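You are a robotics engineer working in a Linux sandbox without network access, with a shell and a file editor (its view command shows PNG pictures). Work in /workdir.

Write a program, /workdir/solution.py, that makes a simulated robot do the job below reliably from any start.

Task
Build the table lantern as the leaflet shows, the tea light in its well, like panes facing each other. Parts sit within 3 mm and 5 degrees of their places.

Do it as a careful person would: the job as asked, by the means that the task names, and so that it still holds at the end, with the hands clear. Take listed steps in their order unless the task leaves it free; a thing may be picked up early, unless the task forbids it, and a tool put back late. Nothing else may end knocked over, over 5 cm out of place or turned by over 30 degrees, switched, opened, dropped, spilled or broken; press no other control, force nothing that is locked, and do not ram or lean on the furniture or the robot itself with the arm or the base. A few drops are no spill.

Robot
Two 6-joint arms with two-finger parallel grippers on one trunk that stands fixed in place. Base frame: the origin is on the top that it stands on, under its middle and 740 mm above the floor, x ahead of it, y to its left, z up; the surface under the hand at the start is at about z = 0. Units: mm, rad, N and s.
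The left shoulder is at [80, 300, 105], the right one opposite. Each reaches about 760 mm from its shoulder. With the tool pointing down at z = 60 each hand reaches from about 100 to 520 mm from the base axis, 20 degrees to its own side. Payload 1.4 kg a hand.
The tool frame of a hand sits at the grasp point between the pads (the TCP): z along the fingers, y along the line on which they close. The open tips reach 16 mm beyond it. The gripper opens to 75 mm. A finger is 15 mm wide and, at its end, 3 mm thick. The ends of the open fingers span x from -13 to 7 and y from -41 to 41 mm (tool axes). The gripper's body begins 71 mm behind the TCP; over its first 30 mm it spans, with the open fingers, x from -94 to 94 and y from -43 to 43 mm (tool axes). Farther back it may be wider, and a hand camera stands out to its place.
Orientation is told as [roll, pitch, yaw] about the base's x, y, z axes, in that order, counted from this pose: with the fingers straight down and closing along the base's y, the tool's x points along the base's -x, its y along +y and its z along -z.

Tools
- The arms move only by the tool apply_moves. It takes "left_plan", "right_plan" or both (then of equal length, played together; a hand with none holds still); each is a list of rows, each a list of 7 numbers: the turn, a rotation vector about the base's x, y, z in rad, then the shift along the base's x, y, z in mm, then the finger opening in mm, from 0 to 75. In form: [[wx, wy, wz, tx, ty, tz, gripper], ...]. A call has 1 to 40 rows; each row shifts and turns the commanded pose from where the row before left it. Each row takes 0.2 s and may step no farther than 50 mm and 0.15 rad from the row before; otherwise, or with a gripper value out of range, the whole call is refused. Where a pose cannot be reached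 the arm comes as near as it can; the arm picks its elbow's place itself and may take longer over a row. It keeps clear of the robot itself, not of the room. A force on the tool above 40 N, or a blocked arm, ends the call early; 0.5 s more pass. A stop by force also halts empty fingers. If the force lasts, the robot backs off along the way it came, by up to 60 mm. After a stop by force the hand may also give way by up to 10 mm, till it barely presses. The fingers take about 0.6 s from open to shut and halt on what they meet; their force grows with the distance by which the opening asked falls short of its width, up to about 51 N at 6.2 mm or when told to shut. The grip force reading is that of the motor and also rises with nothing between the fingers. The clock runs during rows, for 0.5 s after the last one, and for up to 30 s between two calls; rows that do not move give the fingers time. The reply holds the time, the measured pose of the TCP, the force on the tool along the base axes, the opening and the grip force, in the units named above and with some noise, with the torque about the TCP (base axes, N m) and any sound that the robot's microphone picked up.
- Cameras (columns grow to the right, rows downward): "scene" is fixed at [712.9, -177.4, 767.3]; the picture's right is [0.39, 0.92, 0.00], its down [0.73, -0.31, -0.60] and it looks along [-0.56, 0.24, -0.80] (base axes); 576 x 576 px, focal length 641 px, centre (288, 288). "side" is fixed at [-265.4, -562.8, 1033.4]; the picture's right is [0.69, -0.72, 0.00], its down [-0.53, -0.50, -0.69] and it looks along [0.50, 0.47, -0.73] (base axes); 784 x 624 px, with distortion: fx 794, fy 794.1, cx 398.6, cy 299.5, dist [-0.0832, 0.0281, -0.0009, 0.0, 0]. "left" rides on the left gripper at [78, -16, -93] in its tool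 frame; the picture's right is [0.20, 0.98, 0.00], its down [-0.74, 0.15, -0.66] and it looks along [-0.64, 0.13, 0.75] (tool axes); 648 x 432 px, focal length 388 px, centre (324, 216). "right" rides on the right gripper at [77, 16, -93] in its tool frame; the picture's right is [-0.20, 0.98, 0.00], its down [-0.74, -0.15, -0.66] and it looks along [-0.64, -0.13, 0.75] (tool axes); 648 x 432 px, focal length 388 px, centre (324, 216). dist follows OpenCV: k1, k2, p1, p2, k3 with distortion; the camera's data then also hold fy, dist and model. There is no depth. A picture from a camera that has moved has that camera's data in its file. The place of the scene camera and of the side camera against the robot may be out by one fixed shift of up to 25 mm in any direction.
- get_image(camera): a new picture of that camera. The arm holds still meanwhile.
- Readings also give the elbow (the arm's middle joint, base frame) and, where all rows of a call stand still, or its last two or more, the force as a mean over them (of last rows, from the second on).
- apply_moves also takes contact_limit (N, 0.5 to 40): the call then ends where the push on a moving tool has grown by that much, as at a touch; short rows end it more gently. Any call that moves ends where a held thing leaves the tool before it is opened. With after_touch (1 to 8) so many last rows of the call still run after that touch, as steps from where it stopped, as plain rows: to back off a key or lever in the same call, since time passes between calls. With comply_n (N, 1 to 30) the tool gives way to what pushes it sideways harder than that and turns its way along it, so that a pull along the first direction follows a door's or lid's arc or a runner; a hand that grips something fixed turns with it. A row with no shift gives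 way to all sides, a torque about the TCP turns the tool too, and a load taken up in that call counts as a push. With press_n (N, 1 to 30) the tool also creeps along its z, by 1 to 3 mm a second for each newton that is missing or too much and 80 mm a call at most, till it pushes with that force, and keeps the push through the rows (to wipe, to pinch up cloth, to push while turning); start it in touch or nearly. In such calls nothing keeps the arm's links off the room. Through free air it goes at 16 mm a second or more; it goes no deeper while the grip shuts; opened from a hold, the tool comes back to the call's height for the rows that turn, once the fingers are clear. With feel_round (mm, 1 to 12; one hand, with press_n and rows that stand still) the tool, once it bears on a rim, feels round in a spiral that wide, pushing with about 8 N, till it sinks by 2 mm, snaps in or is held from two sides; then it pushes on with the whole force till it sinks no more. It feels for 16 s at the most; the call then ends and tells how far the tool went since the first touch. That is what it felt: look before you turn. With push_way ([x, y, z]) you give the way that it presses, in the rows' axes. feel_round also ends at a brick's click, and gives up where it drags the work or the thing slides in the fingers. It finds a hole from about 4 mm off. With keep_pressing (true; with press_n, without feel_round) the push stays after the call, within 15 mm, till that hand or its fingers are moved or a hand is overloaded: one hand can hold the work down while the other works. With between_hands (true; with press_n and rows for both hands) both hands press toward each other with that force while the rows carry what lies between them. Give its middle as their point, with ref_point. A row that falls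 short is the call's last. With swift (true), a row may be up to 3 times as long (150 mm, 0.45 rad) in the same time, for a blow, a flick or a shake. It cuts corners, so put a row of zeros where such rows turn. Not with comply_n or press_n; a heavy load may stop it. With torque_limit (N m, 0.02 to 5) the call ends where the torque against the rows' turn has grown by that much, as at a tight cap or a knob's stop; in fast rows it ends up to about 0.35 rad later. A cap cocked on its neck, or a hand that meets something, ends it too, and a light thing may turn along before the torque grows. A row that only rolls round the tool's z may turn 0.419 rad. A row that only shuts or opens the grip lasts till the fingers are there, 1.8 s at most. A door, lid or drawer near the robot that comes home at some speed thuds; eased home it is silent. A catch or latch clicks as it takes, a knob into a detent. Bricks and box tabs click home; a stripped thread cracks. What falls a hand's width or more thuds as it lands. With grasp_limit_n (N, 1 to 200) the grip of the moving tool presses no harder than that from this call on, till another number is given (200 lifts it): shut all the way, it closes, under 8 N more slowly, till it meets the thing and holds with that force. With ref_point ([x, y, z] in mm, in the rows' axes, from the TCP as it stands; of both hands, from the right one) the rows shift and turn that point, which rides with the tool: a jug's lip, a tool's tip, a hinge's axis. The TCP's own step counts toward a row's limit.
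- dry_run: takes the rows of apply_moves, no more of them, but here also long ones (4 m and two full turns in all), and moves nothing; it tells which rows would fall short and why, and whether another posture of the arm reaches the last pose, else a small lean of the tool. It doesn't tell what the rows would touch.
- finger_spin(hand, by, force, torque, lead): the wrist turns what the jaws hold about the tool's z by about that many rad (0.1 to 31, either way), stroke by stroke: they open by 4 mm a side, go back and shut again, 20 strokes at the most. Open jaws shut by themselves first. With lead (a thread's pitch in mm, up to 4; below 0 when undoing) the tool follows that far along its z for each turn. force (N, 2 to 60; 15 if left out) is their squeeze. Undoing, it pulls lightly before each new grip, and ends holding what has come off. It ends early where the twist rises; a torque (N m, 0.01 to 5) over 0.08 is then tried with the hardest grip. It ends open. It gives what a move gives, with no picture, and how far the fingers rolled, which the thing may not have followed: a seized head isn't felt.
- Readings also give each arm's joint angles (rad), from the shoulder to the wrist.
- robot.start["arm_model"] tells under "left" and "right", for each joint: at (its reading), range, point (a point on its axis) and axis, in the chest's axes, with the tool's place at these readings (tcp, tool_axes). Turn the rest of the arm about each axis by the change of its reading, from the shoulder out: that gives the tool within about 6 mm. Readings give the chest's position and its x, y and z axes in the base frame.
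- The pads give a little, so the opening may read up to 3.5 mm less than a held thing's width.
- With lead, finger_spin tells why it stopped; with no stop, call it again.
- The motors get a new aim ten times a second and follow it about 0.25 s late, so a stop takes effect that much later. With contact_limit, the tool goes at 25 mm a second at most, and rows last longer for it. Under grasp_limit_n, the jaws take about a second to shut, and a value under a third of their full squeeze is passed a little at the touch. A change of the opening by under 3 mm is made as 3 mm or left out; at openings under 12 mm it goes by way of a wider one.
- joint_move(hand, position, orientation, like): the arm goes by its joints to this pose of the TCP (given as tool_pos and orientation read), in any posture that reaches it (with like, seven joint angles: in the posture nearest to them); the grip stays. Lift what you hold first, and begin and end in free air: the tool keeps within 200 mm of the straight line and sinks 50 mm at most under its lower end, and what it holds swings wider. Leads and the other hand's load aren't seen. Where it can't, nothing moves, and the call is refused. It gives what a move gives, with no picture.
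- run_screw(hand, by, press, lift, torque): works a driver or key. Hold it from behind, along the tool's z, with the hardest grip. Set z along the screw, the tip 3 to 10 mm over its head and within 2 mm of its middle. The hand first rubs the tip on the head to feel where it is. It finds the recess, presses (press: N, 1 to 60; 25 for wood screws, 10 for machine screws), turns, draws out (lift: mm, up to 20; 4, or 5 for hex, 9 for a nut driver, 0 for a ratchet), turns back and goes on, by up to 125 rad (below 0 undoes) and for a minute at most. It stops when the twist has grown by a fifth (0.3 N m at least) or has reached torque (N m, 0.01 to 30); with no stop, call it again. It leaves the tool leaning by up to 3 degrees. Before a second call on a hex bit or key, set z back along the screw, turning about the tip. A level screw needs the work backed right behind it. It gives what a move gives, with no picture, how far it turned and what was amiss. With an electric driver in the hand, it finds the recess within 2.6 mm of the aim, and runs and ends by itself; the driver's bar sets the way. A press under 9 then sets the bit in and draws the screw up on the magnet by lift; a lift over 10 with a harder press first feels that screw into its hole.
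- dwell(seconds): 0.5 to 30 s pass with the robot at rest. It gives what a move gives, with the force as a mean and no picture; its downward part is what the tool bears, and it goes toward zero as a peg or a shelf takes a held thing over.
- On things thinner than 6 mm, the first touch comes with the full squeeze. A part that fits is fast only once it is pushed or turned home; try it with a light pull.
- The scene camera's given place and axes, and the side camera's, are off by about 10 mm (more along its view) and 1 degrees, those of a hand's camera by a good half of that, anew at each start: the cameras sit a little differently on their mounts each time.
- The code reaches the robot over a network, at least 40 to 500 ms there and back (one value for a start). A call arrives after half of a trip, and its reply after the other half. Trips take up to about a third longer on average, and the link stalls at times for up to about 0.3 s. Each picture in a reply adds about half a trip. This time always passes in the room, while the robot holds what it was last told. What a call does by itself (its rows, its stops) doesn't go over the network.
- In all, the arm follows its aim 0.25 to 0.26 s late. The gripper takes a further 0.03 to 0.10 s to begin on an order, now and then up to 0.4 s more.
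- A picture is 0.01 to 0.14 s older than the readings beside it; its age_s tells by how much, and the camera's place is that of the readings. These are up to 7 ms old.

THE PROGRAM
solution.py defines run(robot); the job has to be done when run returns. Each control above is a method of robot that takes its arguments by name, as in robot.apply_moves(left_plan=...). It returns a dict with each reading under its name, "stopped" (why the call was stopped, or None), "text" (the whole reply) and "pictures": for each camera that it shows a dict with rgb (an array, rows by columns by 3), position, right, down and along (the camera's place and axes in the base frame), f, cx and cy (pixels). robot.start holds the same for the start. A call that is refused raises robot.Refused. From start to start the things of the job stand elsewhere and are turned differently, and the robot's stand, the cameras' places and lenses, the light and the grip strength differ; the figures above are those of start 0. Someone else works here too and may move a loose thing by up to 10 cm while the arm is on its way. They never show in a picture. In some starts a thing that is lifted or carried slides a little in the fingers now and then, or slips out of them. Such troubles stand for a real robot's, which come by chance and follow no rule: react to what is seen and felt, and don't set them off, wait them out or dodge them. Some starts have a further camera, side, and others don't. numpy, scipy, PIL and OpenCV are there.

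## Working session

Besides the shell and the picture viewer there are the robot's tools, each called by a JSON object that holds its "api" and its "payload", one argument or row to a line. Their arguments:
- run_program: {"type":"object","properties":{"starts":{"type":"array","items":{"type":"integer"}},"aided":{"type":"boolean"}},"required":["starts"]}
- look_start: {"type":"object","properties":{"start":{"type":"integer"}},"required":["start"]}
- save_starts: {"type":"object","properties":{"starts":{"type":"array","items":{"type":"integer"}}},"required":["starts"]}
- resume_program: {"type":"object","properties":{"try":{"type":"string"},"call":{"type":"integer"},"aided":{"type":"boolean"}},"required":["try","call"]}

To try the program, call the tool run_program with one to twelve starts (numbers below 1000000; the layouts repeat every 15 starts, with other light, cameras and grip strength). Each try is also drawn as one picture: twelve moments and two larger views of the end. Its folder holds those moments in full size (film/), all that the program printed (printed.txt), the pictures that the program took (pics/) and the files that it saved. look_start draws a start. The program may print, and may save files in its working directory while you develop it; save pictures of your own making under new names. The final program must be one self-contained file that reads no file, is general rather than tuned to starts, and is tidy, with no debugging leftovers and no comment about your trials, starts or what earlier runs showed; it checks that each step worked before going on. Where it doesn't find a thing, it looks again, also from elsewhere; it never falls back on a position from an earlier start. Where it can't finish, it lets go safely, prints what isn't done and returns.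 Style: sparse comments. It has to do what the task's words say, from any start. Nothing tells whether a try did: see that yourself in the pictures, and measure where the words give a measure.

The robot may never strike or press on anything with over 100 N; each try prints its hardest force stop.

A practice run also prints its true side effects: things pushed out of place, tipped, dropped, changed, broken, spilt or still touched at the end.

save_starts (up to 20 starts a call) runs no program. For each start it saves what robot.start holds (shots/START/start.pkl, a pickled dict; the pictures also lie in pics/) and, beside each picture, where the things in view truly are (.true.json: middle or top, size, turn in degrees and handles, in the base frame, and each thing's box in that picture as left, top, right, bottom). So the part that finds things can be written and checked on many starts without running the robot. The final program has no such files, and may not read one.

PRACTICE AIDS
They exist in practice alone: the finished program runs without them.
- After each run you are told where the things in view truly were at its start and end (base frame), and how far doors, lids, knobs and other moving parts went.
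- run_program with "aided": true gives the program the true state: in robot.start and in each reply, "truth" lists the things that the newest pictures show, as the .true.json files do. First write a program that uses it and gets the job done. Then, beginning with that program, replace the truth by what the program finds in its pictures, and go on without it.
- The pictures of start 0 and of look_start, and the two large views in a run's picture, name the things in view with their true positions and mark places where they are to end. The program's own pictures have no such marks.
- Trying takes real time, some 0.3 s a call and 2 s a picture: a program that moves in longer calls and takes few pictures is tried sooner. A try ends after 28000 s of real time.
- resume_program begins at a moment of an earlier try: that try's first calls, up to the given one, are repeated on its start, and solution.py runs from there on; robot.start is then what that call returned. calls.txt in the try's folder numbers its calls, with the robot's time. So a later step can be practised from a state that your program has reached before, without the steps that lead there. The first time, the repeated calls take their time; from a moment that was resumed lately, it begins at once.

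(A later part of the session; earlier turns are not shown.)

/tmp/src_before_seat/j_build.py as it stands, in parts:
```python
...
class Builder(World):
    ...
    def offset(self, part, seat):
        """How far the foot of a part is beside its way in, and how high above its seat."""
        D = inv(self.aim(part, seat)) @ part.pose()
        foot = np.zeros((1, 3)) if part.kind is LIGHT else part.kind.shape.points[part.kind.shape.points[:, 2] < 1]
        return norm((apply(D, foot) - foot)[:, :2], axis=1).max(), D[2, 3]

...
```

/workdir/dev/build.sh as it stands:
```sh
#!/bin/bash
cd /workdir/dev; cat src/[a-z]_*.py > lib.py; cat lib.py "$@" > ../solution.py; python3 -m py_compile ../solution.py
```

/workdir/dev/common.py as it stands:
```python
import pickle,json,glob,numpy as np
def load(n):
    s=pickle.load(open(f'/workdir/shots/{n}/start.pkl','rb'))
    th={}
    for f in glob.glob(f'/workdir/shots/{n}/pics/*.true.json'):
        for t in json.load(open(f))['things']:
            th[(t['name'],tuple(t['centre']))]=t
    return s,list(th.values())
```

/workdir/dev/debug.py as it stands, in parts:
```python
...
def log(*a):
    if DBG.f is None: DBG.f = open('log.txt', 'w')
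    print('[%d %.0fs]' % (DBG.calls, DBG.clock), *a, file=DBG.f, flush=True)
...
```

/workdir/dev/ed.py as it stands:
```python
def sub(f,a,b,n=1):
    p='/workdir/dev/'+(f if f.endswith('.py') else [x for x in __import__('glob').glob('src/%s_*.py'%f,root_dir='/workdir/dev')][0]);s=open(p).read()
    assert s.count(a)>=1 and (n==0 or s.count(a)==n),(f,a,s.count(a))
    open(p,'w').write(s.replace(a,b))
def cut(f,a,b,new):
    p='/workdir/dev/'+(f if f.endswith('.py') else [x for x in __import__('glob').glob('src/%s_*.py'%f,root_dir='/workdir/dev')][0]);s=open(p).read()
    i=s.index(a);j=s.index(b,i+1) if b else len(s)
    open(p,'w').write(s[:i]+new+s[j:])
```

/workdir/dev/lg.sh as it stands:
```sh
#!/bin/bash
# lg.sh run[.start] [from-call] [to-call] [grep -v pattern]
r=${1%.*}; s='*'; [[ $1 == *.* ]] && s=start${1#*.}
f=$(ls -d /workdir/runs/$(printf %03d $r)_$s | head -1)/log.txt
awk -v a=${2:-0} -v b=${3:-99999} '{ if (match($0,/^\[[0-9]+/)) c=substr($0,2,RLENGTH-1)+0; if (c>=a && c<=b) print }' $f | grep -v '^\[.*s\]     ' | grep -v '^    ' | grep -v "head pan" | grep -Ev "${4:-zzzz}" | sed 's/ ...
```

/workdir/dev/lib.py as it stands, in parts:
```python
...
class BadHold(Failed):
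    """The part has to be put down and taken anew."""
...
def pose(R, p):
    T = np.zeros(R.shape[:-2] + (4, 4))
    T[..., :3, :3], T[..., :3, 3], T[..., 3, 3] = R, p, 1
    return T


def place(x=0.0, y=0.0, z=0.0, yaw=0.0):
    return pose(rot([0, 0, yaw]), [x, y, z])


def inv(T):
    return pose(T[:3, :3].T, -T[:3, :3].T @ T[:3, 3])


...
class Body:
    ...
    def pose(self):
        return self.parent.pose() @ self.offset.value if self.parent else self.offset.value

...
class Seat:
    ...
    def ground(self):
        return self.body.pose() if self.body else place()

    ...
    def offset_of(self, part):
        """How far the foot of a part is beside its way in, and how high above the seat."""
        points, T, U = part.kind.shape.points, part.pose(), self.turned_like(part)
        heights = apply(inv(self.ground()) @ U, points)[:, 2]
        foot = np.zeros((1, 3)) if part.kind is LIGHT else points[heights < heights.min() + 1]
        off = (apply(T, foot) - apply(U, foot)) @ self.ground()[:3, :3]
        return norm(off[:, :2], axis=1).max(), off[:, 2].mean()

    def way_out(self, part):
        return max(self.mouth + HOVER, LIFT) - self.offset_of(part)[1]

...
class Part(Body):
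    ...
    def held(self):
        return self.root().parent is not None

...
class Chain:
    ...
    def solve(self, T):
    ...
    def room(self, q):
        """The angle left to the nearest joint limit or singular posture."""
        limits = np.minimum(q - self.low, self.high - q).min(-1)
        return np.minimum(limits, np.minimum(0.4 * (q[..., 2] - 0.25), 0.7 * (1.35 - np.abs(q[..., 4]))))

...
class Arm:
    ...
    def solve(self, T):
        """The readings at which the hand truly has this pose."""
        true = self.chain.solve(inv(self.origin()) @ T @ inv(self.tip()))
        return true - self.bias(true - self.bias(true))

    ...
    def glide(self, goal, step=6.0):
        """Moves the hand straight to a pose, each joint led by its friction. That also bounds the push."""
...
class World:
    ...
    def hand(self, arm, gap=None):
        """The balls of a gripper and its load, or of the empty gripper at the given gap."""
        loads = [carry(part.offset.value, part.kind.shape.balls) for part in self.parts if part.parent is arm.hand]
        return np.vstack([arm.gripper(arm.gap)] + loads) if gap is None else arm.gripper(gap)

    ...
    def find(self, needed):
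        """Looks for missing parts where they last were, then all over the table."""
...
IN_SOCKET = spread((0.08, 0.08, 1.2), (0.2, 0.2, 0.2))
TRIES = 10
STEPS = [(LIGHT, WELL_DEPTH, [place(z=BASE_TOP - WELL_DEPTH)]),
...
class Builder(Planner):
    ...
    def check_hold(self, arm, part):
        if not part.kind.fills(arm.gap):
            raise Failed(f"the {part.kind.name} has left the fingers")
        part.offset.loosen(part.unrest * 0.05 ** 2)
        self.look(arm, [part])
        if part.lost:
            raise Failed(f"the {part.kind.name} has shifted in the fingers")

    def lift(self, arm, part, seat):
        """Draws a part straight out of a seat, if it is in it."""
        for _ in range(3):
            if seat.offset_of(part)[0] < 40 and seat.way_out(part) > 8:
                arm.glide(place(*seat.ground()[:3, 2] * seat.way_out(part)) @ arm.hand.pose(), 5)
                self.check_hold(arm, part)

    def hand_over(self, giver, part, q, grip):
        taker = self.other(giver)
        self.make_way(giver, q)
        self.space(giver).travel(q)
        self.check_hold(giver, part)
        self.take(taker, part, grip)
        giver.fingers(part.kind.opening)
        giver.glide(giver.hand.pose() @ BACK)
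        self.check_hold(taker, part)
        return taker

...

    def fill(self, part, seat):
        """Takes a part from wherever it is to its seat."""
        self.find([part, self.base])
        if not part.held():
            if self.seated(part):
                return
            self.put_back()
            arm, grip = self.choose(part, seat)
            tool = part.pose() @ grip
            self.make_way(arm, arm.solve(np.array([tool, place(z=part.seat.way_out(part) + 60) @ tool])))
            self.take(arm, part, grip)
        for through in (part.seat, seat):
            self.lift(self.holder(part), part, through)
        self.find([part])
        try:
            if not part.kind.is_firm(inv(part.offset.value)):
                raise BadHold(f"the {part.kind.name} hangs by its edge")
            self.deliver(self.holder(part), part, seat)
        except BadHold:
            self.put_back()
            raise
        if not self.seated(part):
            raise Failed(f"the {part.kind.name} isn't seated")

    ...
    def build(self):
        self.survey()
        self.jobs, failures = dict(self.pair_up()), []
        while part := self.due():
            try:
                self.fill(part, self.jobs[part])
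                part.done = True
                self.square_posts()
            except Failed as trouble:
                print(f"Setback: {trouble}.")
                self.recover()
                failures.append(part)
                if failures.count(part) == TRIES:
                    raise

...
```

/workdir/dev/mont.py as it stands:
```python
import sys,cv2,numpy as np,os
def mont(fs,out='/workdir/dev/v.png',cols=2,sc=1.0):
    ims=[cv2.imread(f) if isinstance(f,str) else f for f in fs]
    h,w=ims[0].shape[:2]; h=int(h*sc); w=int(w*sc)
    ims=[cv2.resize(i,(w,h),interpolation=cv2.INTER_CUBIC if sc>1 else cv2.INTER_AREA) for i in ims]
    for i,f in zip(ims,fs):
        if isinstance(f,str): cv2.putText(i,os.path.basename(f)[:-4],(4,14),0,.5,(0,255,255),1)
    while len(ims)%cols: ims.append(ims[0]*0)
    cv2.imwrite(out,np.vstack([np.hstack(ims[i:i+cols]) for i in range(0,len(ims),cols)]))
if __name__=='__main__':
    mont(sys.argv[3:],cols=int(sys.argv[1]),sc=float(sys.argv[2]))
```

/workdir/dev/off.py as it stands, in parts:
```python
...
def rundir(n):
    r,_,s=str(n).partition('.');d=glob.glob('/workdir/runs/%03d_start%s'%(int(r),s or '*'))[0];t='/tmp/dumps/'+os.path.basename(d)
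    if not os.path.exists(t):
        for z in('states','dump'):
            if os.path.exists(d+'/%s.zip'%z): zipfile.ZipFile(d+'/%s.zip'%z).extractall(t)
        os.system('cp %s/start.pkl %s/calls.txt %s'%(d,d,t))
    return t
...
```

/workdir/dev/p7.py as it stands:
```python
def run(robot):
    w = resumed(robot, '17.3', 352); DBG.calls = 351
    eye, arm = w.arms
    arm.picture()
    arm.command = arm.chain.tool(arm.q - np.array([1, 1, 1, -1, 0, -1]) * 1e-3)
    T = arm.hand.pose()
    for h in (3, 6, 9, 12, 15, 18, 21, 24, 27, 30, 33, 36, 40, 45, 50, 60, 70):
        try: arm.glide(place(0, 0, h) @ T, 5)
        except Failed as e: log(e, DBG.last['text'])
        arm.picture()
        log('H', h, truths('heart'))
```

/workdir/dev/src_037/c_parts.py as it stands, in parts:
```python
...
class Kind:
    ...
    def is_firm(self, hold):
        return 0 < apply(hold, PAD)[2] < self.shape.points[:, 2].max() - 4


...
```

```bash
cd /workdir/dev && cat > /tmp/e.py <<'EOF'
from ed import *
cut('k', '    def lift(', '    def hand_over(', '''    def lift(self, arm, part, seat):
        """Draws a part straight out of a seat that it is in, as far as the arm reaches."""
        for _ in range(3):
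            way, up = seat.way_out(part), seat.ground()[:3, 2]
            while way > 8 and arm.chain.room(arm.solve(place(*up * way) @ arm.hand.pose())) < -0.005:
                way -= 3
            if way > 8 and seat.offset_of(part)[0] < 40:
                arm.glide(place(*up * way) @ arm.hand.pose(), 5)
                self.check_hold(arm, part)

''')
sub('k', '''    def fill(self, part, seat):
        """Takes a part from wherever it is to its seat."""
        self.find([part, self.base])
        if not part.held():
''', '''    def fill(self, part, seat, regrip):
        """Takes a part from wherever it is to its seat; regrip: not with the hold that it has now."""
        self.find([part, self.base])
        regrip &= part.held()
        if not part.held():
''')
sub('k', '''            if not part.kind.is_firm(inv(part.offset.value)):
                raise BadHold(f"the {part.kind.name} hangs by its edge")
''', '''            if regrip or not part.kind.is_firm(inv(part.offset.value)):
                raise BadHold(f"the {part.kind.name} needs a better hold")
''')
sub('k', 'self.fill(part, self.jobs[part])', 'self.fill(part, self.jobs[part], failures.count(part) % 4 == 3)')
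sub('k', 'TRIES = 10', 'TRIES = 14')
EOF
PYTHONPATH=. python3 /tmp/e.py; W=230 N=40 ./lg.sh 38.74 492 520; cat res.sh; cat src/c_parts.py | sed -n 95,213p
```

```text
[492 597s] look right base 0.74/19; pane h 0.83/6; roof 0.68/53; post 0.80/24; post 0.78/12; star p 0.61/11 
[493 599s] glide right z 51.6 err [-0.6 0.2 -1.4] [0.1 0.3 -0.1] lead [3 1 5 -5 8 1] F [0.3, -0.8, 1.1] gap 53.9
[494 600s] glide right z 52.5 err [-0.8 -0.6 -0.6] [-0.2 0.1 -0.1] lead [3 -3 -5 1 5 -5] F [-1.9, 0.7, -2.8] gap 53.9
[495 600s] glide right z 52.2 err [-1.1 0.1 -0.8] [-0 0.4 0.5] lead [4 -1 -4 -8 -0 4] F [-2.1, -0.4, 0.1] gap 53.9
[496 601s] glide right z 53.0 err [-0.4 0.1 -0 ] [0.1 0.2 -0.1] lead [-2 -6 -2 -9 5 2] F [-0.3, 0.5, -0.9] gap 53.9
[498 603s] fingers right 0.0 -> 24.8 50.1 moved [0.1 -0 0 ]
[499 606s] REPLY {'stopped': 'stopped in row 7 (right hand): the held thing left the tool; the commanded pose is now the measured one'}
[499 606s] FAILED in glide the right arm stopped: stopped in row 7 (right hand): the held thing left the tool; the commanded pose is now the measured one
[501 608s] fingers right 54 -> 53.9 0.0 moved [-0 -0 0]
[502 610s] glide right z 124.1 err [-1.2 -0.7 -2.1] [-0.3 0.4 -0.2] lead [-2 6 -11 6 -9 -8] F [-1.3, 2.5, -2.8] gap 53.9
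[502 610s] RECOVER roof lost []
[502 610s] FAILED in travel no free way for the right arm
[503 615s] travel left [351 419 238] q [0.38 0.06 1.05 1.58 0.01 0.04] lead [11 -8 -3 8 -2 3] rt 3.3 dt 4.4
[503 615s] FAILED in view the right camera can't get a view
[503 615s] FAILED in travel no free way for the right arm
[504 619s] travel right [350 -420 237] q [-0.39 0.06 1.06 1.63 0.03 0.02] lead [-5 9 -12 2 4 6] rt 2.9 dt 4.2
[506 629s] travel left [285 -117 199] q [-1.13 0.53 0.63 1.61 0.14 1.86] lead [-2 3 7 3 4 9] rt 7.4 dt 10.2
[507 630s] fingers left 75.0 -> 74.9 0.1 moved [-1.2 -0.4 -0.6]
[508 630s] look left roof 0.72/49; top fr 0.99/27 
[508 630s] CHOOSE roof left pad [0 0 46] lean 33 seat [0 0 138] rt 0.1
[508 630s] travel right [350 -420 237] q [-0.39 0.06 1.06 1.63 0.03 0.02] lead [-5 9 -12 2 4 6] rt 0.0 dt 0.0
[509 632s] fingers left 54 -> 53.9 0.1 moved [-0.7 -0.3 0.2]
[510 635s] travel left [240 -162 135] q [-1.31 0.55 1.06 0.9 0.02 0 ] lead [1 -6 9 -7 3 -2] rt 2.8 dt 3.7
[511 635s] look left pane h 0.96/28; roof 0.83/47 chi45 [0.2 -0.6 0.4 3.3 3 4.8] 
[512 638s] travel left [198 -187 94] q [-1.3 0.54 1.06 0.91 0.01 0.01] lead [-3 3 16 -10 -6 -5] rt 1.7 dt 2.2
[513 638s] look left pane h 0.98/29; roof 0.79/53 
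[514 640s] glide left z 65.9 err [0.3 -0 0.6] [0 0 0.2] lead [-2 5 2 -14 -4 -3] F [-0.7, 4.8, -1.6] gap 53.9
[515 640s] look left pane h 0.98/27; roof 0.78/60 
[516 641s] glide left z 55.0 err [-0.8 -1.7 2.9] [-0.5 -0.1 0 ] lead [1 10 -0 -6 4 6] F [-2.3, 5.2, -0.8] gap 53.9
[517 642s] glide left z 49.6 err [-1.5 0.2 -2.6] [0.4 0.1 -0.1] lead [4 4 5 -2 4 7] F [-0.4, 2.1, 0.3] gap 53.9
[518 643s] glide left z 50.0 err [-0.8 0.6 -2.2] [0.4 0.1 0 ] lead [5 -11 9 -9 5 8] F [-0.5, 1.3, -1.0] gap 53.9
[519 643s] glide left z 50.3 err [0 -0.1 -1.9] [0.2 -0 0.1] lead [7 -16 11 -10 7 9] F [-1.7, 3.2, -1.5] gap 53.9
[520 644s] glide left z 50.5 err [0.1 -0 -1.6] [0.2 -0.1 0.1] lead [8 -20 12 -11 10 10] F [-0.4, 0.8, -1.4] gap 53.9
#!/bin/bash
# res.sh run.start call : call+1 must be a look
cd /workdir/dev; printf "def run(robot):\n    w = resumed(robot, '$1', $2); w.survey = lambda: 0; play(w)\n" > p7.py; ./build.sh debug.py p7.py
def roof_shape():
    shape = Shape("blue")
    shape.loft([square(60, PLUG), square(60, 12.2), square(14, 32.2)])
    shape.loft([circle(r, z, 20) for r, z in ((11, 32.2), (13, 38.5), (13, 54), (11.5, 56))], stuff="wood")
    shape.solid(np.vstack([square(37, 0), square(39, PLUG)]))
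    return shape.done()


PAD = np.array([-2.0, 0.0, 10.0])


def grasp(point, lean, heading=0.0):
    """The tool's pose that puts the pads at a point of a part; angles in degrees."""
    R = tool_axes(heading * DEG, lean * DEG)
    return pose(R, point - R @ PAD)


def over(height, lean):
    """The height of the pads when the fingertips end at the given one."""
    return height + 6 * np.cos(lean * DEG) + 8 * abs(np.sin(lean * DEG))


class Kind:
    """A sort of part: how it looks, how it may lie on the table and how it is held.

    turns: how many turns about its z look alike; rests: the angles by which it may lie tipped;
    grasps: pairs of a cost and a tool pose; ends: 2 if it is the same upside down.
    """

    def __init__(self, name, shape, turns, rests=(0,), width=0, opening=0, force=0, grasps=(), ends=1):
        self.name, self.shape, self.rests = name, shape, np.array(rests) * DEG
        self.width, self.opening, self.force = width, opening, force
        flips = place(), nudge(np.r_[np.pi, 0, 0, 2 * shape.middle])
        self.turns = np.array([place(yaw=2 * np.pi * k / turns) @ flip for flip in flips[:ends] for k in range(turns)])
        self.costs, self.grasps = np.array([g[0] for g in grasps]), np.array([g[1] for g in grasps])

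    def lying(self, ways):
        """Poses for rows of: yaw, tip and spin, the place of the middle, and the height of the lowest point."""
        R = Rotation.from_euler("ZXZ", ways[:, :3]).as_matrix()
        lowest = (R[:, 2] @ self.shape.points.T).min(1)
        return pose(R, ways[:, 3:] - np.c_[R[:, :2] @ self.shape.middle, lowest])

    def fills(self, gap):
        return max(self.width - 4.5, 0.3 * self.width) < gap < self.width + 3

    def is_firm(self, hold):
        return 0 < apply(hold, PAD)[2] < self.shape.points[:, 2].max() - 4


PANE_GRASPS = [(abs(x) / 150 + abs(depth - 24) / 60 + lean / 150, grasp((x, 0, 108 - depth), lean))
               for lean in range(18, 90, 6) for depth in (13, 19, 27, 42) for x in (-32, -18, -6, 5, 16, 27)]
BASE = Kind("base", base_shape(), 4)
POST_HOLDER = Kind("post holder", holder_shape(60, 22), 4)
PANE_HOLDER = Kind("pane holder", holder_shape((60, 95), 24), 2)
LIGHT = Kind("tea light", light_shape(), 24, (0, 90), 38, 62, 20,
             [(abs(lean - 10) / 40, grasp((0, 0, over(WELL_DEPTH + 1.5, lean)), lean)) for lean in range(0, 60, 10)])
POST = Kind("post", post_shape(), 4, (90,), 18, 42, 35,
            [(abs(z - 88) / 80 + abs(lean - 25) / 50, grasp((-2.5 * (lean > 40), 0, z), lean))
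             for lean in range(15, 130, 10) for z in (45, 70, 88, 104)], ends=2)
STAR = Kind("star pane", pane_shape("yellow", star_figure()), 2, (90,), 3, 26, 35, PANE_GRASPS)
HEART = Kind("heart pane", pane_shape("red", heart_figure()), 2, (90,), 3, 26, 35, PANE_GRASPS)
FRAME = Kind("top frame", frame_shape(), 4, (0,), 26, 50, 50,
             [(abs(x) / 50 + lean / 60, grasp((x, y, over(2, lean)), lean))
              for lean in range(5, 60, 7) for x in (-18, 0, 18) for y in (-53, 53)])
ROOF = Kind("roof", roof_shape(), 4, (0,), 26, 54, 50,
            [(lean / 60, grasp((0, 0, over(37, lean)), lean, heading))
             for lean in range(5, 60, 7) for heading in range(0, 90, 15)])


# ---------------------------------------------------------------- the gripper, in tool axes

FINGER = np.array([[-48, 2.2, -31.4], [-18, 0.13, 1.53], [-5, 0.08, 15.76], [5.64, 0.11, 15.78],
                   [6, 2.82, 15.92], [6.2, 7.56, -11.46], [6.25, 23.6, -50]])


def on_finger(points, side, gap):
    return (np.asarray(points, float) + [0, gap / 2, 0]) * [1, side, 1]


def finger_outline(gap):
    shape = Shape("dark")
    for side in (-1, 1):
        line = on_finger(FINGER, side, gap)[::-side]
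        for a, b in zip(line, line[1:]):
            shape.edge(a, b, [1, 0, 0], [-1, 0, 0], OUTLINE)
    shape.solid(np.vstack([square((43, 56), z, (-44, 0)) for z in (-101, -71)]))
    return shape.done()


@functools.cache
def hand_shape(gap, camera=None):
    shape = Shape("dark")
    knuckle = [(6.2, 0.8, -11.5), (6.2, 7.6, -11.5), (-30, 0.8, -11.5), (-30, 5, -11.5)]
    tip = [(x, y, 15.9) for x in (-5, 6) for y in (0, 2.8)]
    root = [(6.3, 25, -53), (6.3, 26, -67), (6.3, 4, -67), (-10, 26, -75), (-88, 4, -75), (-88, 26, -75)]
    for side in (-1, 1):
        shape.solid(on_finger(tip + knuckle, side, gap))
        shape.solid(on_finger(root + knuckle, side, gap))
    shape.solid(np.vstack([square((44, 56 + gap / 2), z, (-43, 0)) for z in (-101, -63)]))
    if camera:
        shape.solid(np.vstack([square(36, z, (-44, 0)) for z in (-260, -101)]))
        shape.solid(np.vstack([lattice((20, 20, 20), 40) + camera, [(-20, 0, -135)]]))
    return shape.done()


@functools.cache
def hand_balls(gap, camera):
    """Balls (centre, radius) that fill the gripper and its camera."""
    balls = [(-44, 0, -125, 34), (camera[0] + 8, camera[1], camera[2] - 8, 24)]
    balls += [(x, camera[1] / 2, -122, 14) for x in (0, 25, 50)]
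    for side in (-1, 1):
        for z, radius in ((14, 2.2), (9.5, 2.6), (4, 3.2), (-3, 4), (-12, 5.2), (-24, 8), (-40, 12), (-58, 16)):
            far = min(-5, -19 + 0.9 * z) + radius * 0.7
            for x in np.linspace(far, 6.5 - radius * 0.8, int((6 - far) / (2 * radius)) + 2):
                balls.append((x, side * (gap / 2 + radius * 0.9), z, radius))
        balls += [(x, side * y, -87, 20) for x in (-15, -44, -73) for y in (14, 28 + gap / 4, 41 + gap / 2)]
    return np.array(balls, float)
```

```bash
cd /workdir/dev && ./res.sh 38.82 341 && tail -3 ../solution.py && sed -n 340,344p ../runs/038_start82/calls.txt | cut -c1-120
```

```text
    dump(w); print('rt %.0f' % (time.time() - DBG.t0))
def run(robot):
    w = resumed(robot, '38.82', 341); w.survey = lambda: 0; play(w)
340 472.5 s get_image
341 474.9 s apply_moves
342 475.0 s get_image
343 476.1 s apply_moves
344 481.4 s apply_moves
```

{"api": "resume_program", "payload": {
  "try": "038_start82",
  "call": 341
}}

```text
start 82: the program ran to its end; ended at 836 s after 280 calls; force stops 0; side effects: none; picture: runs/039_start82/film.png
truly, at the start (base frame, mm): lantern base middle [351.0, 23.0, 10.0], turned -70.0 degrees; grooved post middle [349.0, 261.0, 77.0], turned -86.0 degrees; grooved post middle [353.0, 197.0, 77.0], turned -86.0 degrees; grooved post middle [417.0, 202.0, 77.0], turned -86.0 degrees; grooved post middle [412.0, 266.0, 77.0], turned -86.0 degrees; star pane middle [385.0, -143.0, 64.0], turned 4.0 degrees; heart pane middle [389.0, -187.0, 64.0], turned 5.0 degrees; star pane middle [392.0, -232.0, 64.0], turned 5.0 degrees; heart pane middle [396.0, -281.0, 64.0], turned 4.0 degrees; battery tea light middle [210.0, -96.0, 19.0], turned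 -86.0 degrees; top frame middle [212.0, 224.0, 8.0], turned -103.0 degrees; lantern roof middle [210.0, -202.0, 28.0], turned -83.0 degrees; pane holder middle [391.0, -210.0, 12.0], turned -86.0 degrees; post holder middle [383.0, 231.0, 11.0], turned -86.0 degrees; leaflet middle [600.0, 74.0, 133.0], turned -93.0 degrees
truly, at the end (base frame, mm): lantern base middle [351.0, 23.0, 10.0], turned -70.0 degrees; grooved post middle [418.0, -9.0, 75.0], turned -161.0 degrees; grooved post middle [320.0, -44.0, 75.0], turned -160.0 degrees; grooved post middle [285.0, 54.0, 75.0], turned -160.0 degrees; grooved post middle [383.0, 89.0, 75.0], turned -160.0 degrees; heart pane middle [369.0, -26.0, 74.0], turned 20.0 degrees; star pane middle [401.0, 40.0, 74.0], turned 110.0 degrees; heart pane middle [333.0, 72.0, 74.0], turned 20.0 degrees; battery tea light middle [352.0, 23.0, 34.0], turned 3.0 degrees; top frame middle [351.0, 23.0, 138.0], turned -70.0 degrees; lantern roof middle [351.0, 23.0, 166.0], turned -70.0 degrees; post holder middle [382.0, 232.0, 11.0], turned -86.0 degrees; pane holder middle [391.0, -210.0, 12.0], turned -86.0 degrees
Setback: something isn't where it was.
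Setback: the star pane needs a better hold.
The lantern is built.
rt 1115
```

```bash
cd /workdir/dev && for d in /workdir/runs/039_*; do mv $d/pics /tmp/pics/$(basename $d) 2>/dev/null; done; W=170 N=45 ./lg.sh 39.82 341 420 'look|travel'; cat > att.py <<'EOF'
import sys,glob,re
for r in sys.argv[1:]:
  for d in sorted(glob.glob('/workdir/runs/%03d_start*'%int(r))):
    out=[];n=0
    for l in open(d+'/log.txt'):
        if 'CHOOSE' in l: n=0
        if 'hold: pad' in l: n+=1
        if 'DELIVERED' in l: out.append('%s%d%s'%(l.split()[3][0],n,'B'*('BACK' in l)));n=0
    print(d.split('start')[-1],*out)
EOF
python3 att.py 37 38
```

```text
[342 0s] FAILED in deliver something isn't where it was
[343 476s] RECOVER star pane held []
[346 483s] glide right z 271.4 err [-0.4 -0.3 0 ] [0.1 -0.1 0.1] lead [1 9 -7 -1 -1 -0] F [-4.2, -1.3, -4.4] gap 2.0
[347 483s] hold: pad [22 0 113.5] up in tool [-53.4 0.1]
[354 494s] fingers left 75.0 -> 75.0 0.0 moved [-0.2 -1 0.4]
[358 502s] glide right z 140.4 err [-0.2 0.2 -2.8] [-0.1 0.1 -0 ] lead [-4 3 4 -3 4 8] F [-0.7, 0.7, 2.1] gap 2.0
[360 502s] hold: pad [21.9 0 113.5] up in tool [-53.4 0.2]
[361 503s] glide right z 140.4 err [-0.4 -0.8 -2.9] [-0.2 0.2 0 ] lead [-3 -8 -10 8 -2 -2] F [-1.5, -0.5, -3.3] gap 2.0
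[362 504s] glide right z 143.9 err [0.4 -0.3 0.6] [-0.1 0.2 -0.1] lead [2 -11 -3 -0 3 3] F [-1.3, -0.4, -2.7] gap 2.0
[364 504s] hold: pad [21.7 0.4 113.2] up in tool [-53.3 -1.4]
[365 506s] glide right z 141.7 err [0.4 -1.1 -1.3] [-0.1 0.1 0.2] lead [7 6 -8 8 9 2] F [-1.0, -1.9, -1.0] gap 2.0
[366 507s] glide right z 141.2 err [-0.4 0.1 -1.8] [-0.3 0.2 0.1] lead [6 1 -11 9 7 6] F [-4.4, -5.1, -3.5] gap 2.0
[367 508s] glide right z 141.6 err [-0.3 0.2 -1.4] [-0.1 0.2 0 ] lead [-2 -9 -11 9 -4 6] F [0.2, -1.2, -2.2] gap 2.0
[368 509s] glide right z 139.3 err [0.8 0.7 2.6] [0 -0 0] lead [-2 5 15 -13 -3 2] F [0.2, 1.3, 3.8] gap 2.0
[369 510s] glide right z 138.5 err [2.1 1.3 4.3] [0.4 -0.7 0.1] lead [-2 5 16 -3 -2 3] F [1.6, 2.1, 4.3] gap 2.0
[370 511s] glide right z 138.4 err [2.1 1.2 5 ] [0.4 -1 0.2] lead [-2 13 12 15 -1 9] F [2.8, 2.7, 7.1] gap 2.0
[371 512s] glide right z 138.3 err [2.3 0.6 5.1] [0.5 -1.2 -0.3] lead [-3 20 11 24 -7 10] F [0.1, -1.3, 4.0] gap 2.0
[373 512s] hold: pad [21.8 0.5 113.3] up in tool [-54.5 -0.7]
[374 514s] glide right z 141.8 err [-0.8 0.8 -1.2] [-0 0.2 0.3] lead [-3 -6 -6 10 -3 -3] F [-0.1, 1.1, -2.5] gap 2.0
[376 514s] hold: pad [21.7 0.3 113.4] up in tool [-54.6 -0.3]
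[377 516s] glide right z 141.4 err [-0.3 0.2 -1.6] [-0.1 0.3 -0 ] lead [-4 -10 -2 -5 -5 2] F [3.8, 3.2, 1.3] gap 2.0
[378 517s] glide right z 136.1 err [0.1 -0 -0.4] [0 -0 0] lead [-2 6 1 -3 4 -3] F [0.0, 1.4, 1.3] gap 2.0
[379 518s] glide right z 130.3 err [-0.7 -0.4 -0.8] [0 -0 0] lead [-2 9 -3 1 5 4] F [0.1, 0.4, 1.8] gap 2.0
[380 519s] glide right z 125.2 err [0.9 0.4 -0.1] [0.1 0 -0.2] lead [-2 5 7 -4 2 -1] F [-1.0, -1.1, 1.8] gap 2.0
[381 520s] glide right z 125.2 err [1 0.4 1.6] [0.1 -0.4 0 ] lead [-2 -5 8 2 -5 -2] F [1.9, 1.6, 2.1] gap 2.0
[382 521s] glide right z 124.9 err [1.2 0.3 1.4] [0.1 -0.4 -0 ] lead [-0 6 8 9 -7 5] F [1.3, 0.9, 2.9] gap 2.0
[384 521s] hold: pad [21.8 0.2 113.4] up in tool [-54.9 -0.1]
[384 521s] INSERTED [1.6 -0.1] low 0
[386 524s] fingers right 26 -> 26.0 0.0 moved [-0 -0 0]
[387 526s] glide right z 151.5 err [0.6 0.9 -1.7] [-0 0 0.2] lead [2 -9 -7 11 7 6] F [1.9, 0.0, -1.5] gap 26.0
[389 526s] DELIVERED star pane [-0 -0.1 0.1 1.6 -0.2 -0.1] BACK
[389 526s] FAILED in fill the star pane needs a better hold
[389 526s] RECOVER star pane []
[389 526s] CHOOSE star pane right pad [27 0 95] lean 54 seat [0 52 20] rt 1.6
[394 540s] glide right z 115.9 err [0.4 0.5 -0.6] [-0.1 0 -0.2] lead [-6 4 -0 -5 -14 -6] F [-2.5, 0.6, -0.1] gap 26.0
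[396 541s] glide right z 106.5 err [-0.4 -0.4 -0.4] [0.1 -0 0.2] lead [-4 9 -8 1 -7 -2] F [-3.5, -0.7, -0.1] gap 26.0
[398 545s] fingers right 0.0 -> 2.2 32.8 moved [-0.2 0.3 -0 ]
[399 547s] glide right z 136.5 err [-0.6 -0.1 -4.3] [-0 0.3 -0.1] lead [-0 -10 -14 13 1 -2] F [-1.5, -1.7, -3.2] gap 2.2
[400 547s] hold: pad [26.4 0 95 ] up in tool [-54.4 -0.1]
[408 565s] glide right z 241.5 err [1.7 1 -0.4] [-0.2 0.4 0.1] lead [4 -21 23 -18 -7 6] F [-0.9, 1.1, -1.5] gap 2.2
[410 565s] hold: pad [25.3 0.1 94.7] up in tool [-54.4 -0.1]
[411 567s] glide right z 243.0 err [0.3 -0.1 1 ] [0.3 -0.1 0.1] lead [5 -20 11 -9 7 9] F [1.3, 1.1, -0.9] gap 2.2
[412 568s] glide right z 240.2 err [0.1 -0.2 2.2] [0.2 -0.1 -0.4] lead [3 -13 8 -2 7 -1] F [2.5, -0.2, 0.8] gap 2.2
[413 569s] glide right z 236.0 err [0.3 0.3 0.9] [0 -0 -0] lead [3 4 14 -6 -4 -5] F [0.6, -0.5, 0.7] gap 2.2
[414 570s] glide right z 229.6 err [-0.2 0 -1.4] [-0.3 0.4 -0 ] lead [2 -9 11 -9 -2 -7] F [1.9, 0.5, 1.7] gap 2.2
66 t3 p4 p4 p4 p4 s4 s3 h4 h4 t4 r5
67 t3 p5 p4 p4 p4 s6 s4 h4 h4 t4 r5
68 t4 p4 p3 p5 p4 p4 s4 s8 h4 h4 t4 r5
69 t7 p3 p4 p4 p3 s4 s4 h7 h5 t4 r4
70 t10 p4 p4 p4 p3 s4 s6 h4 h3 t4 r4
71 t4 p4 p3 p3 p4 s4 s3 h6 h4 t4 r4
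72 t4 p4 p4 p4 p4 s4 s4 h7 h4 t4 r5
73 t3 p4 p3 p4 p3 s4 s13 h3 h3 t4 r5
76 t3 p3 p3 p3 p3 s4 s4 h8 h6 t5 r5
77 t4 p4 p4 p4 p4 s3 s4 h5 h3 t4 r3
80 t5 p4 p4 p4 p7 s10 s21 h3 h4 t4 r5
91 t4 p3 p4 p4 p4 s4 s4 h7 h6 t4 r5
74 t3 p3 p4 p4 p4 s4 s3 h4 h4 t4 r5
75 t6 p4 p3 p4 p3 s7 p7 s3 h6 h3 t3 r3
78 t3 p3 p3 p3 p4 s6 s4 h4 h3 t4 r4
79 t4 p4 p4 p4 p4 s6 s4 h4 h4 t4 r4
81 t4 p4 p3 p3 p4 s4 s4 h4 h4 t4 r3
82 t4 p7 p4 p4 p4 s5 s11B
83 t4 p21 p4 p4 p4 s4 s4 h4 h5 t5 r5
84 t4 p5 p7 p6 p3 s4 s4 h5 h3 t4 r4
85 t4 p4 p3 p3 p3 s3 s6 h4 h3 t4 r4
86 t3 p3 p3 p4 p4 s6 s4 h4 h4 t4 r4
87 t4 p4 p3 p4 p4 s4 s4 h3 h3 t3 r5
95 t4 p3 p4 p4 p3 s4 s4 h4 h4 t4 r5
```

```bash
cd /workdir/dev && grep "CHOOSE\|DELIV" ../runs/038_start75/log.txt | sed -n 9,16p | cut -c1-140; grep "CHOOSE\|DELIV" ../runs/038_start83/log.txt | sed -n 3,4p | cut -c1-140
```

```text
[210 337s] CHOOSE post left pad [ 0.  0. 88.] lean 25 seat [52. 52.  9.] rt 0.2
[249 384s] DELIVERED post [ 0.1  0.  -0.5 -0.1  0.1  0.2] 
[249 384s] CHOOSE star pane right pad [16.  0. 89.] lean 36 seat [  0. -52.  20.] rt 0.6
[313 468s] DELIVERED star pane [-0.3 -0.1  0.   0.9 -0.6 -0.2] 
[313 468s] CHOOSE post left pad [ 0.  2. 88.] lean 35 seat [52. 52.  9.] rt 0.2
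[371 545s] DELIVERED post [-0.  -0.  -0.1  0.  -0.6 -0.1] 
[371 545s] CHOOSE star pane right pad [ 5.  0. 89.] lean 30 seat [ 0. 52. 20.] rt 2.3
[421 619s] DELIVERED star pane [-0.1 -0.   0.1  0.5  0.6 -0.2] 
[65 100s] CHOOSE post left pad [ 0.  0. 88.] lean 35 seat [-52.  52.   9.] rt 0.1
[190 208s] DELIVERED post [-0.  -0.1 -0.5 -0.  -0.4  0.2] 
```

```bash
cd /workdir/dev && W=210 N=70 ./lg.sh 38.75 244 345 'glide|travel|hold'
```

```text
[244 378s] look left base 0.90/28; post h 0.88/21; pane h 0.92/10; post 0.80/67; tea li 0.85/18; post 0.78/60; post 0.87/90; star p 0.82/19 
[244 378s] INSERTED [0.3 -0.1] low 0
[246 381s] fingers left 42 -> 42.5 0.1 moved [0.1 0 0.1]
[248 384s] look left base 0.84/24; post h 0.87/18; pane h 0.94/9; tea li 0.86/17; post 0.82/70; post 0.78/56; post 0.78/24; star p 0.88/20; post 0.86/57 
[249 384s] look right top fr 0.83/56; base 0.79/43; post h 0.82/15; pane h 0.95/7; tea li 0.74/14; post 0.74/74; post 0.83/59; post 0.83/10; post 0.78/35 
[249 384s] DELIVERED post [0.1 0 -0.5 -0.1 0.1 0.2] 
[249 384s] CHOOSE star pane right pad [16 0 89] lean 36 seat [0 -52 20] rt 0.6
[250 388s] fingers right 26 -> 26.9 0.0 moved [-0.7 -0.4 -0.6]
[252 392s] look right base 0.86/6; pane h 0.94/14; tea li 0.80/7; post 0.80/56; post 0.71/46; heart 0.73/15; heart 0.83/22; star p 0.70/42; star p 0.78/20 
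[254 394s] look right pane h 0.92/10; heart 0.69/47; heart 0.79/19; star p 0.67/36; star p 0.82/20 
[256 397s] look right pane h 0.92/9; heart 0.69/67; heart 0.73/23; star p 0.77/28; star p 0.77/25 
[259 402s] fingers right 0.0 -> 2.4 31.2 moved [-0.8 -0.2 -0.6]
[261 404s] look right pane h 0.94/9; star p 0.81/21; heart 0.68/57; heart 0.83/20; star p 0.68/28 
[264 414s] look right star p 0.84/20 
[266 417s] look right post h 0.94/12; star p 0.76/21 
[267 419s] fingers left 75.0 -> 74.9 0.1 moved [0 0.1 -0 ]
[269 424s] look left post h 0.89/7; base 0.75/21; star p 0.88/63; tea li 0.88/20; post 0.76/40; post 0.82/32; post 0.87/41; star p 0.93/20 
[270 424s] look right post h 0.94/12; star p 0.75/21 
[272 427s] look left post h 0.91/8; base 0.78/19; star p 0.89/69; tea li 0.88/20; post 0.76/40; post 0.83/32; post 0.86/41; star p 0.92/21 
[273 427s] look right post h 0.94/16; star p 0.75/21 
[276 430s] look left post h 0.90/7; base 0.78/19; star p 0.89/69; tea li 0.88/20; post 0.76/40; post 0.84/31; post 0.87/41; star p 0.92/21 
[277 430s] look right post h 0.94/15; star p 0.76/21 
[284 438s] look left post h 0.90/7; base 0.77/19; star p 0.91/66; tea li 0.88/20; post 0.76/38 chi27 [-2.8 1.5 -1.2 0.1 0.2 0.2]; post 0.77/32; post 0.86/41; star p 0.92/23 
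[285 438s] look right post h 0.93/16; star p 0.77/20 
[287 440s] look left post h 0.90/8; base 0.78/19; star p 0.91/66; tea li 0.88/20; post 0.76/42; post 0.82/32; post 0.85/41; star p 0.93/19 
[288 440s] look right post h 0.93/17; star p 0.72/21; !post 0.54/8 
[291 444s] look left post h 0.89/7; base 0.78/19; star p 0.90/68; tea li 0.88/20; post 0.77/40; post 0.81/32; post 0.86/41; star p 0.93/19 
[292 444s] look right post h 0.93/15; star p 0.76/21 
[307 463s] look left post h 0.89/7; base 0.64/13; star p 0.91/22; tea li 0.85/20; post 0.77/32; post 0.78/32; star p 0.91/14; !post 0.05/41 
[308 463s] look right base 0.95/12; post h 0.89/30; !post 0.52/43; !post 0.04/95 
[308 463s] INSERTED [1.3 -0 ] low 0
[310 466s] fingers right 26 -> 26.4 0.0 moved [0.1 -0.1 -0.1]
[312 468s] look right top fr 0.77/12; base 0.94/10; post h 0.91/23; post 0.57/26; star p 0.56/6; !post 0.38/21; !post 0.03/78 LOST: post
[313 468s] look left base 0.58/13; post h 0.90/7; tea li 0.85/20; post 0.76/37; post 0.78/32; star p 0.91/17; star p 0.94/28; post 0.95/76 
[313 468s] DELIVERED star pane [-0.3 -0.1 0 0.9 -0.6 -0.2] 
[313 468s] CHOOSE post left pad [0 2 88] lean 35 seat [52 52 9] rt 0.2
[315 478s] fingers left 42 -> 42.0 0.0 moved [-0.4 -0.8 -0.3]
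[317 480s] look left top fr 0.85/20; base 0.71/35; post h 0.91/7; post 0.95/61; tea li 0.85/22; post 0.80/8; post 0.79/11; post 0.83/30; star p 0.78/45 
[319 483s] look left top fr 0.91/31; base 0.93/38; post h 0.97/13; post 0.95/56; tea li 0.77/12; post 0.79/28 
[321 485s] look left top fr 0.92/18; base 0.89/41; post h 0.96/10; post 0.84/75; tea li 0.73/21; post 0.73/19 
[327 493s] fingers left 0.0 -> 17.5 30.3 moved [-0.7 0.3 -0 ]
[329 496s] look left top fr 0.91/27; base 0.95/30; post 0.84/67; tea li 0.77/29; post 0.88/8; post 0.68/20; star p 0.81/8 
[331 502s] look left post h 0.83/7; post 0.73/67; post 0.69/7; post 0.88/35; star p 0.83/19 
[333 505s] look left post 0.71/67; post 0.86/31; post 0.78/43; star p 0.92/41; star p 0.96/11 
[334 507s] fingers right 75.0 -> 74.9 0.1 moved [-1.1 -0.2 0.8]
[336 512s] look right top fr 0.85/52; post h 0.80/15; base 0.70/40; post 0.72/41; tea li 0.77/16; post 0.79/66; post 0.77/70; !post 0.25/9 
[337 512s] look left post 0.69/67; post 0.88/30; post 0.81/54; star p 0.92/41; star p 0.95/11 
[339 515s] look right top fr 0.84/46; post h 0.84/15; base 0.72/34; post 0.70/33; tea li 0.78/16; post 0.81/67; post 0.76/70; !post 0.13/7 
[340 515s] look left post h 0.82/7; post 0.70/67; tea li 0.74/12; post 0.84/44; post 0.78/67; star p 0.87/40; star p 0.88/14 
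[343 518s] look right top fr 0.84/46; post h 0.83/15; base 0.71/34; post 0.71/31; tea li 0.78/16; post 0.80/67; post 0.76/70; !post 0.12/7 
[344 518s] look left post h 0.81/7; post 0.72/67; tea li 0.76/12; post 0.86/41; post 0.79/65; star p 0.87/40; star p 0.88/14 
```

View /workdir/runs/038_start75/film.png

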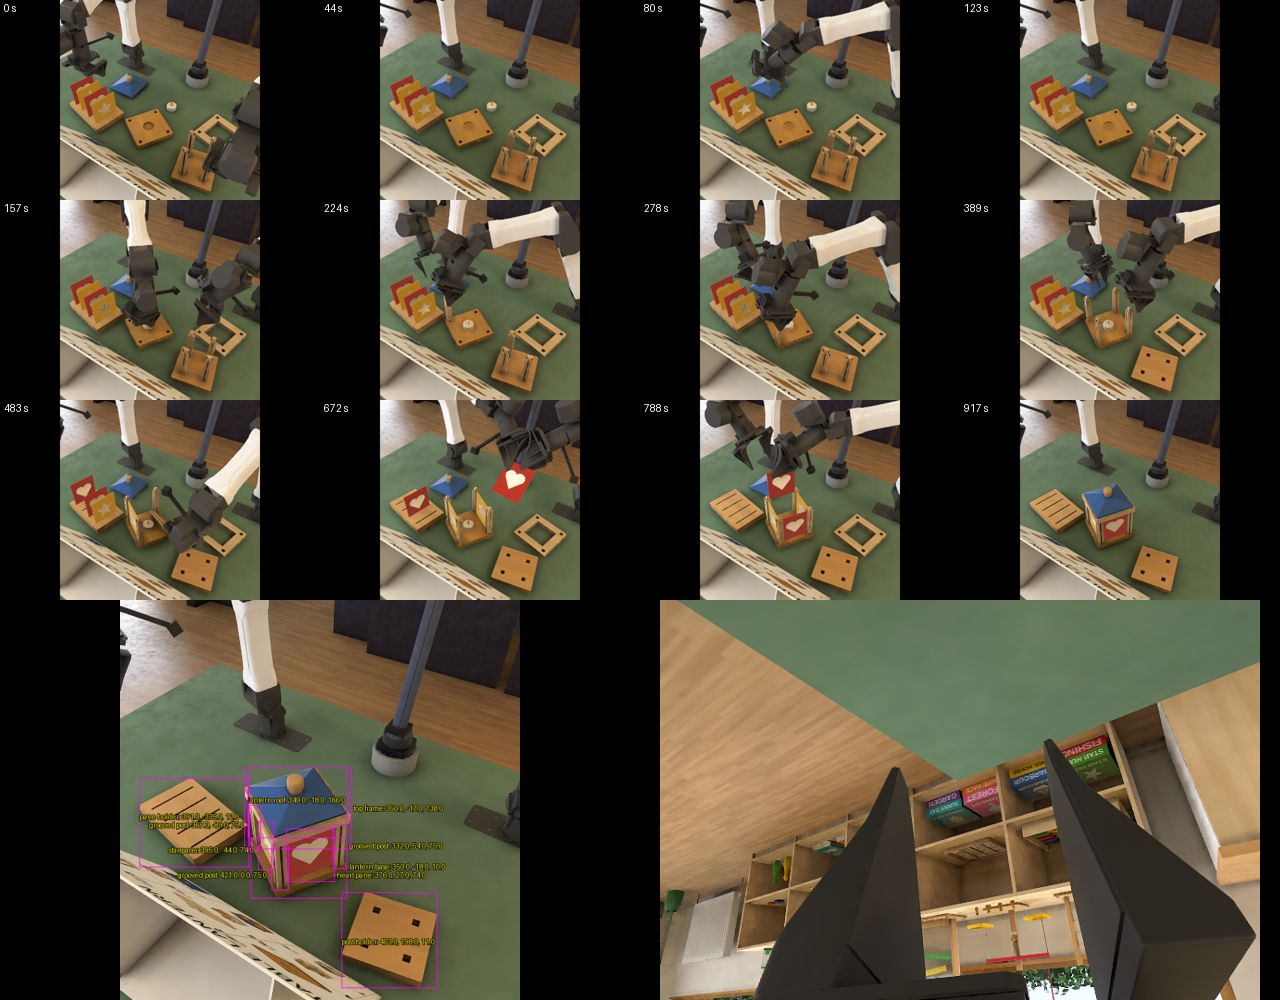

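```bash
cd /workdir/dev && python3 -c "
exec(open('/workdir/dev/off.py').read()); print(rundir('38.75'), rundir('38.83'))"; D=/tmp/dumps/038_start75/ov; python3 mont.py 3 0.45 $D/291.jpg $D/307.jpg $D/313.jpg $D/292.jpg $D/308.jpg $D/312.jpg; W=170 N=70 ./lg.sh 38.75 286 311 'look|travel'
```

```text
/tmp/dumps/038_start75 /tmp/dumps/038_start83
[286 440s] glide right z 222.0 err [-0.8 -0.4 -8.5] [-0.7 1.2 -0.2] lead [-2 12 -20 12 7 -10] F [-6.0, -4.3, -6.1] gap 2.4
[288 440s] hold: pad [15.2 0 86.4] up in tool [-35.6 -0 ]
[289 443s] glide right z 229.0 err [0.6 0.5 -1.5] [-0.3 -0 0.4] lead [-2 -12 -6 -5 -3 -2] F [-1.2, 0.0, -2.7] gap 2.4
[290 444s] glide right z 229.5 err [0.3 0.4 -0.9] [-0.1 0.1 0 ] lead [-3 -14 3 -5 -4 2] F [1.6, 1.4, -0.1] gap 2.4
[292 444s] hold: pad [15.2 0 86.5] up in tool [-35.6 -0 ]
[293 446s] glide right z 224.9 err [-0.7 -0.9 0.8] [0 0.2 -0.3] lead [-1 -13 5 -9 -2 -0] F [4.3, 2.5, 3.3] gap 2.4
[294 447s] glide right z 219.3 err [0.1 -0.3 -0.7] [0.1 0.1 -0.1] lead [4 -11 1 -6 0 -4] F [3.8, 1.7, 3.3] gap 2.4
[295 448s] glide right z 213.7 err [0.5 -0.2 -0.6] [-0.1 0.1 -0 ] lead [5 -14 5 -8 4 -4] F [4.5, 2.0, 2.3] gap 2.4
[296 449s] glide right z 209.2 err [-0.6 -0.8 0.5] [-0 0.1 -0.1] lead [6 -13 6 -12 2 -2] F [4.6, 1.7, 2.0] gap 2.4
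[297 451s] glide right z 190.7 err [-0.6 0.6 -0.6] [0.1 0 0.1] lead [4 -12 3 -7 4 -2] F [4.2, 1.5, 2.0] gap 2.4
[298 453s] glide right z 172.9 err [-1 -0.4 0.3] [-0.1 -0.2 -0 ] lead [-0 -5 -5 -4 -2 -3] F [-0.3, 0.8, -2.1] gap 2.4
[299 454s] glide right z 157.2 err [-0.1 0.4 2.3] [-0 -0.1 0 ] lead [-4 6 11 -11 -4 -2] F [1.9, 1.5, 2.2] gap 2.4
[300 456s] glide right z 134.9 err [-0.7 -1.2 -4.3] [-0.1 0.5 -0.1] lead [-1 1 -1 -5 0 -2] F [3.1, 1.2, 2.8] gap 2.4
[301 458s] glide right z 124.6 err [0.5 -1.2 1.4] [0 0.1 -0.1] lead [3 1 9 -13 5 0] F [1.9, 0.9, 1.2] gap 2.4
[302 459s] glide right z 116.9 err [0.1 -1.1 -1.1] [0.1 0.1 -0.1] lead [5 8 2 -5 8 3] F [2.1, 0.5, 1.3] gap 2.4
[303 460s] glide right z 112.6 err [-0.9 -0.2 0.7] [-0.2 -0.2 -0 ] lead [3 13 0 -5 2 1] F [2.0, 0.8, 1.7] gap 2.4
[304 461s] glide right z 111.2 err [-0.3 0.8 1.8] [0.1 -0.1 0.1] lead [0 14 6 -8 -0 1] F [0.6, -0.8, 1.9] gap 2.4
[305 462s] glide right z 111.4 err [-0.2 0.4 2 ] [0.2 -0.2 -0.1] lead [-4 19 7 -8 2 -3] F [4.3, 3.7, 6.6] gap 2.4
[306 463s] glide right z 110.8 err [0.2 0.5 1.4] [0.3 -0.2 -0.1] lead [-4 23 6 -5 2 -6] F [-0.5, -0.7, 3.3] gap 2.4
[308 463s] hold: pad [15.4 0 86.7] up in tool [-35.8 -0 ]
[308 463s] INSERTED [1.3 -0 ] low 0
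[310 466s] fingers right 26 -> 26.4 0.0 moved [0.1 -0.1 -0.1]
[311 468s] glide right z 147.8 err [-1.3 -0.5 -3 ] [-0.3 0.3 -0.2] lead [-5 -6 -12 6 -7 -6] F [0.0, 0.4, -1.7] gap 26.4
```

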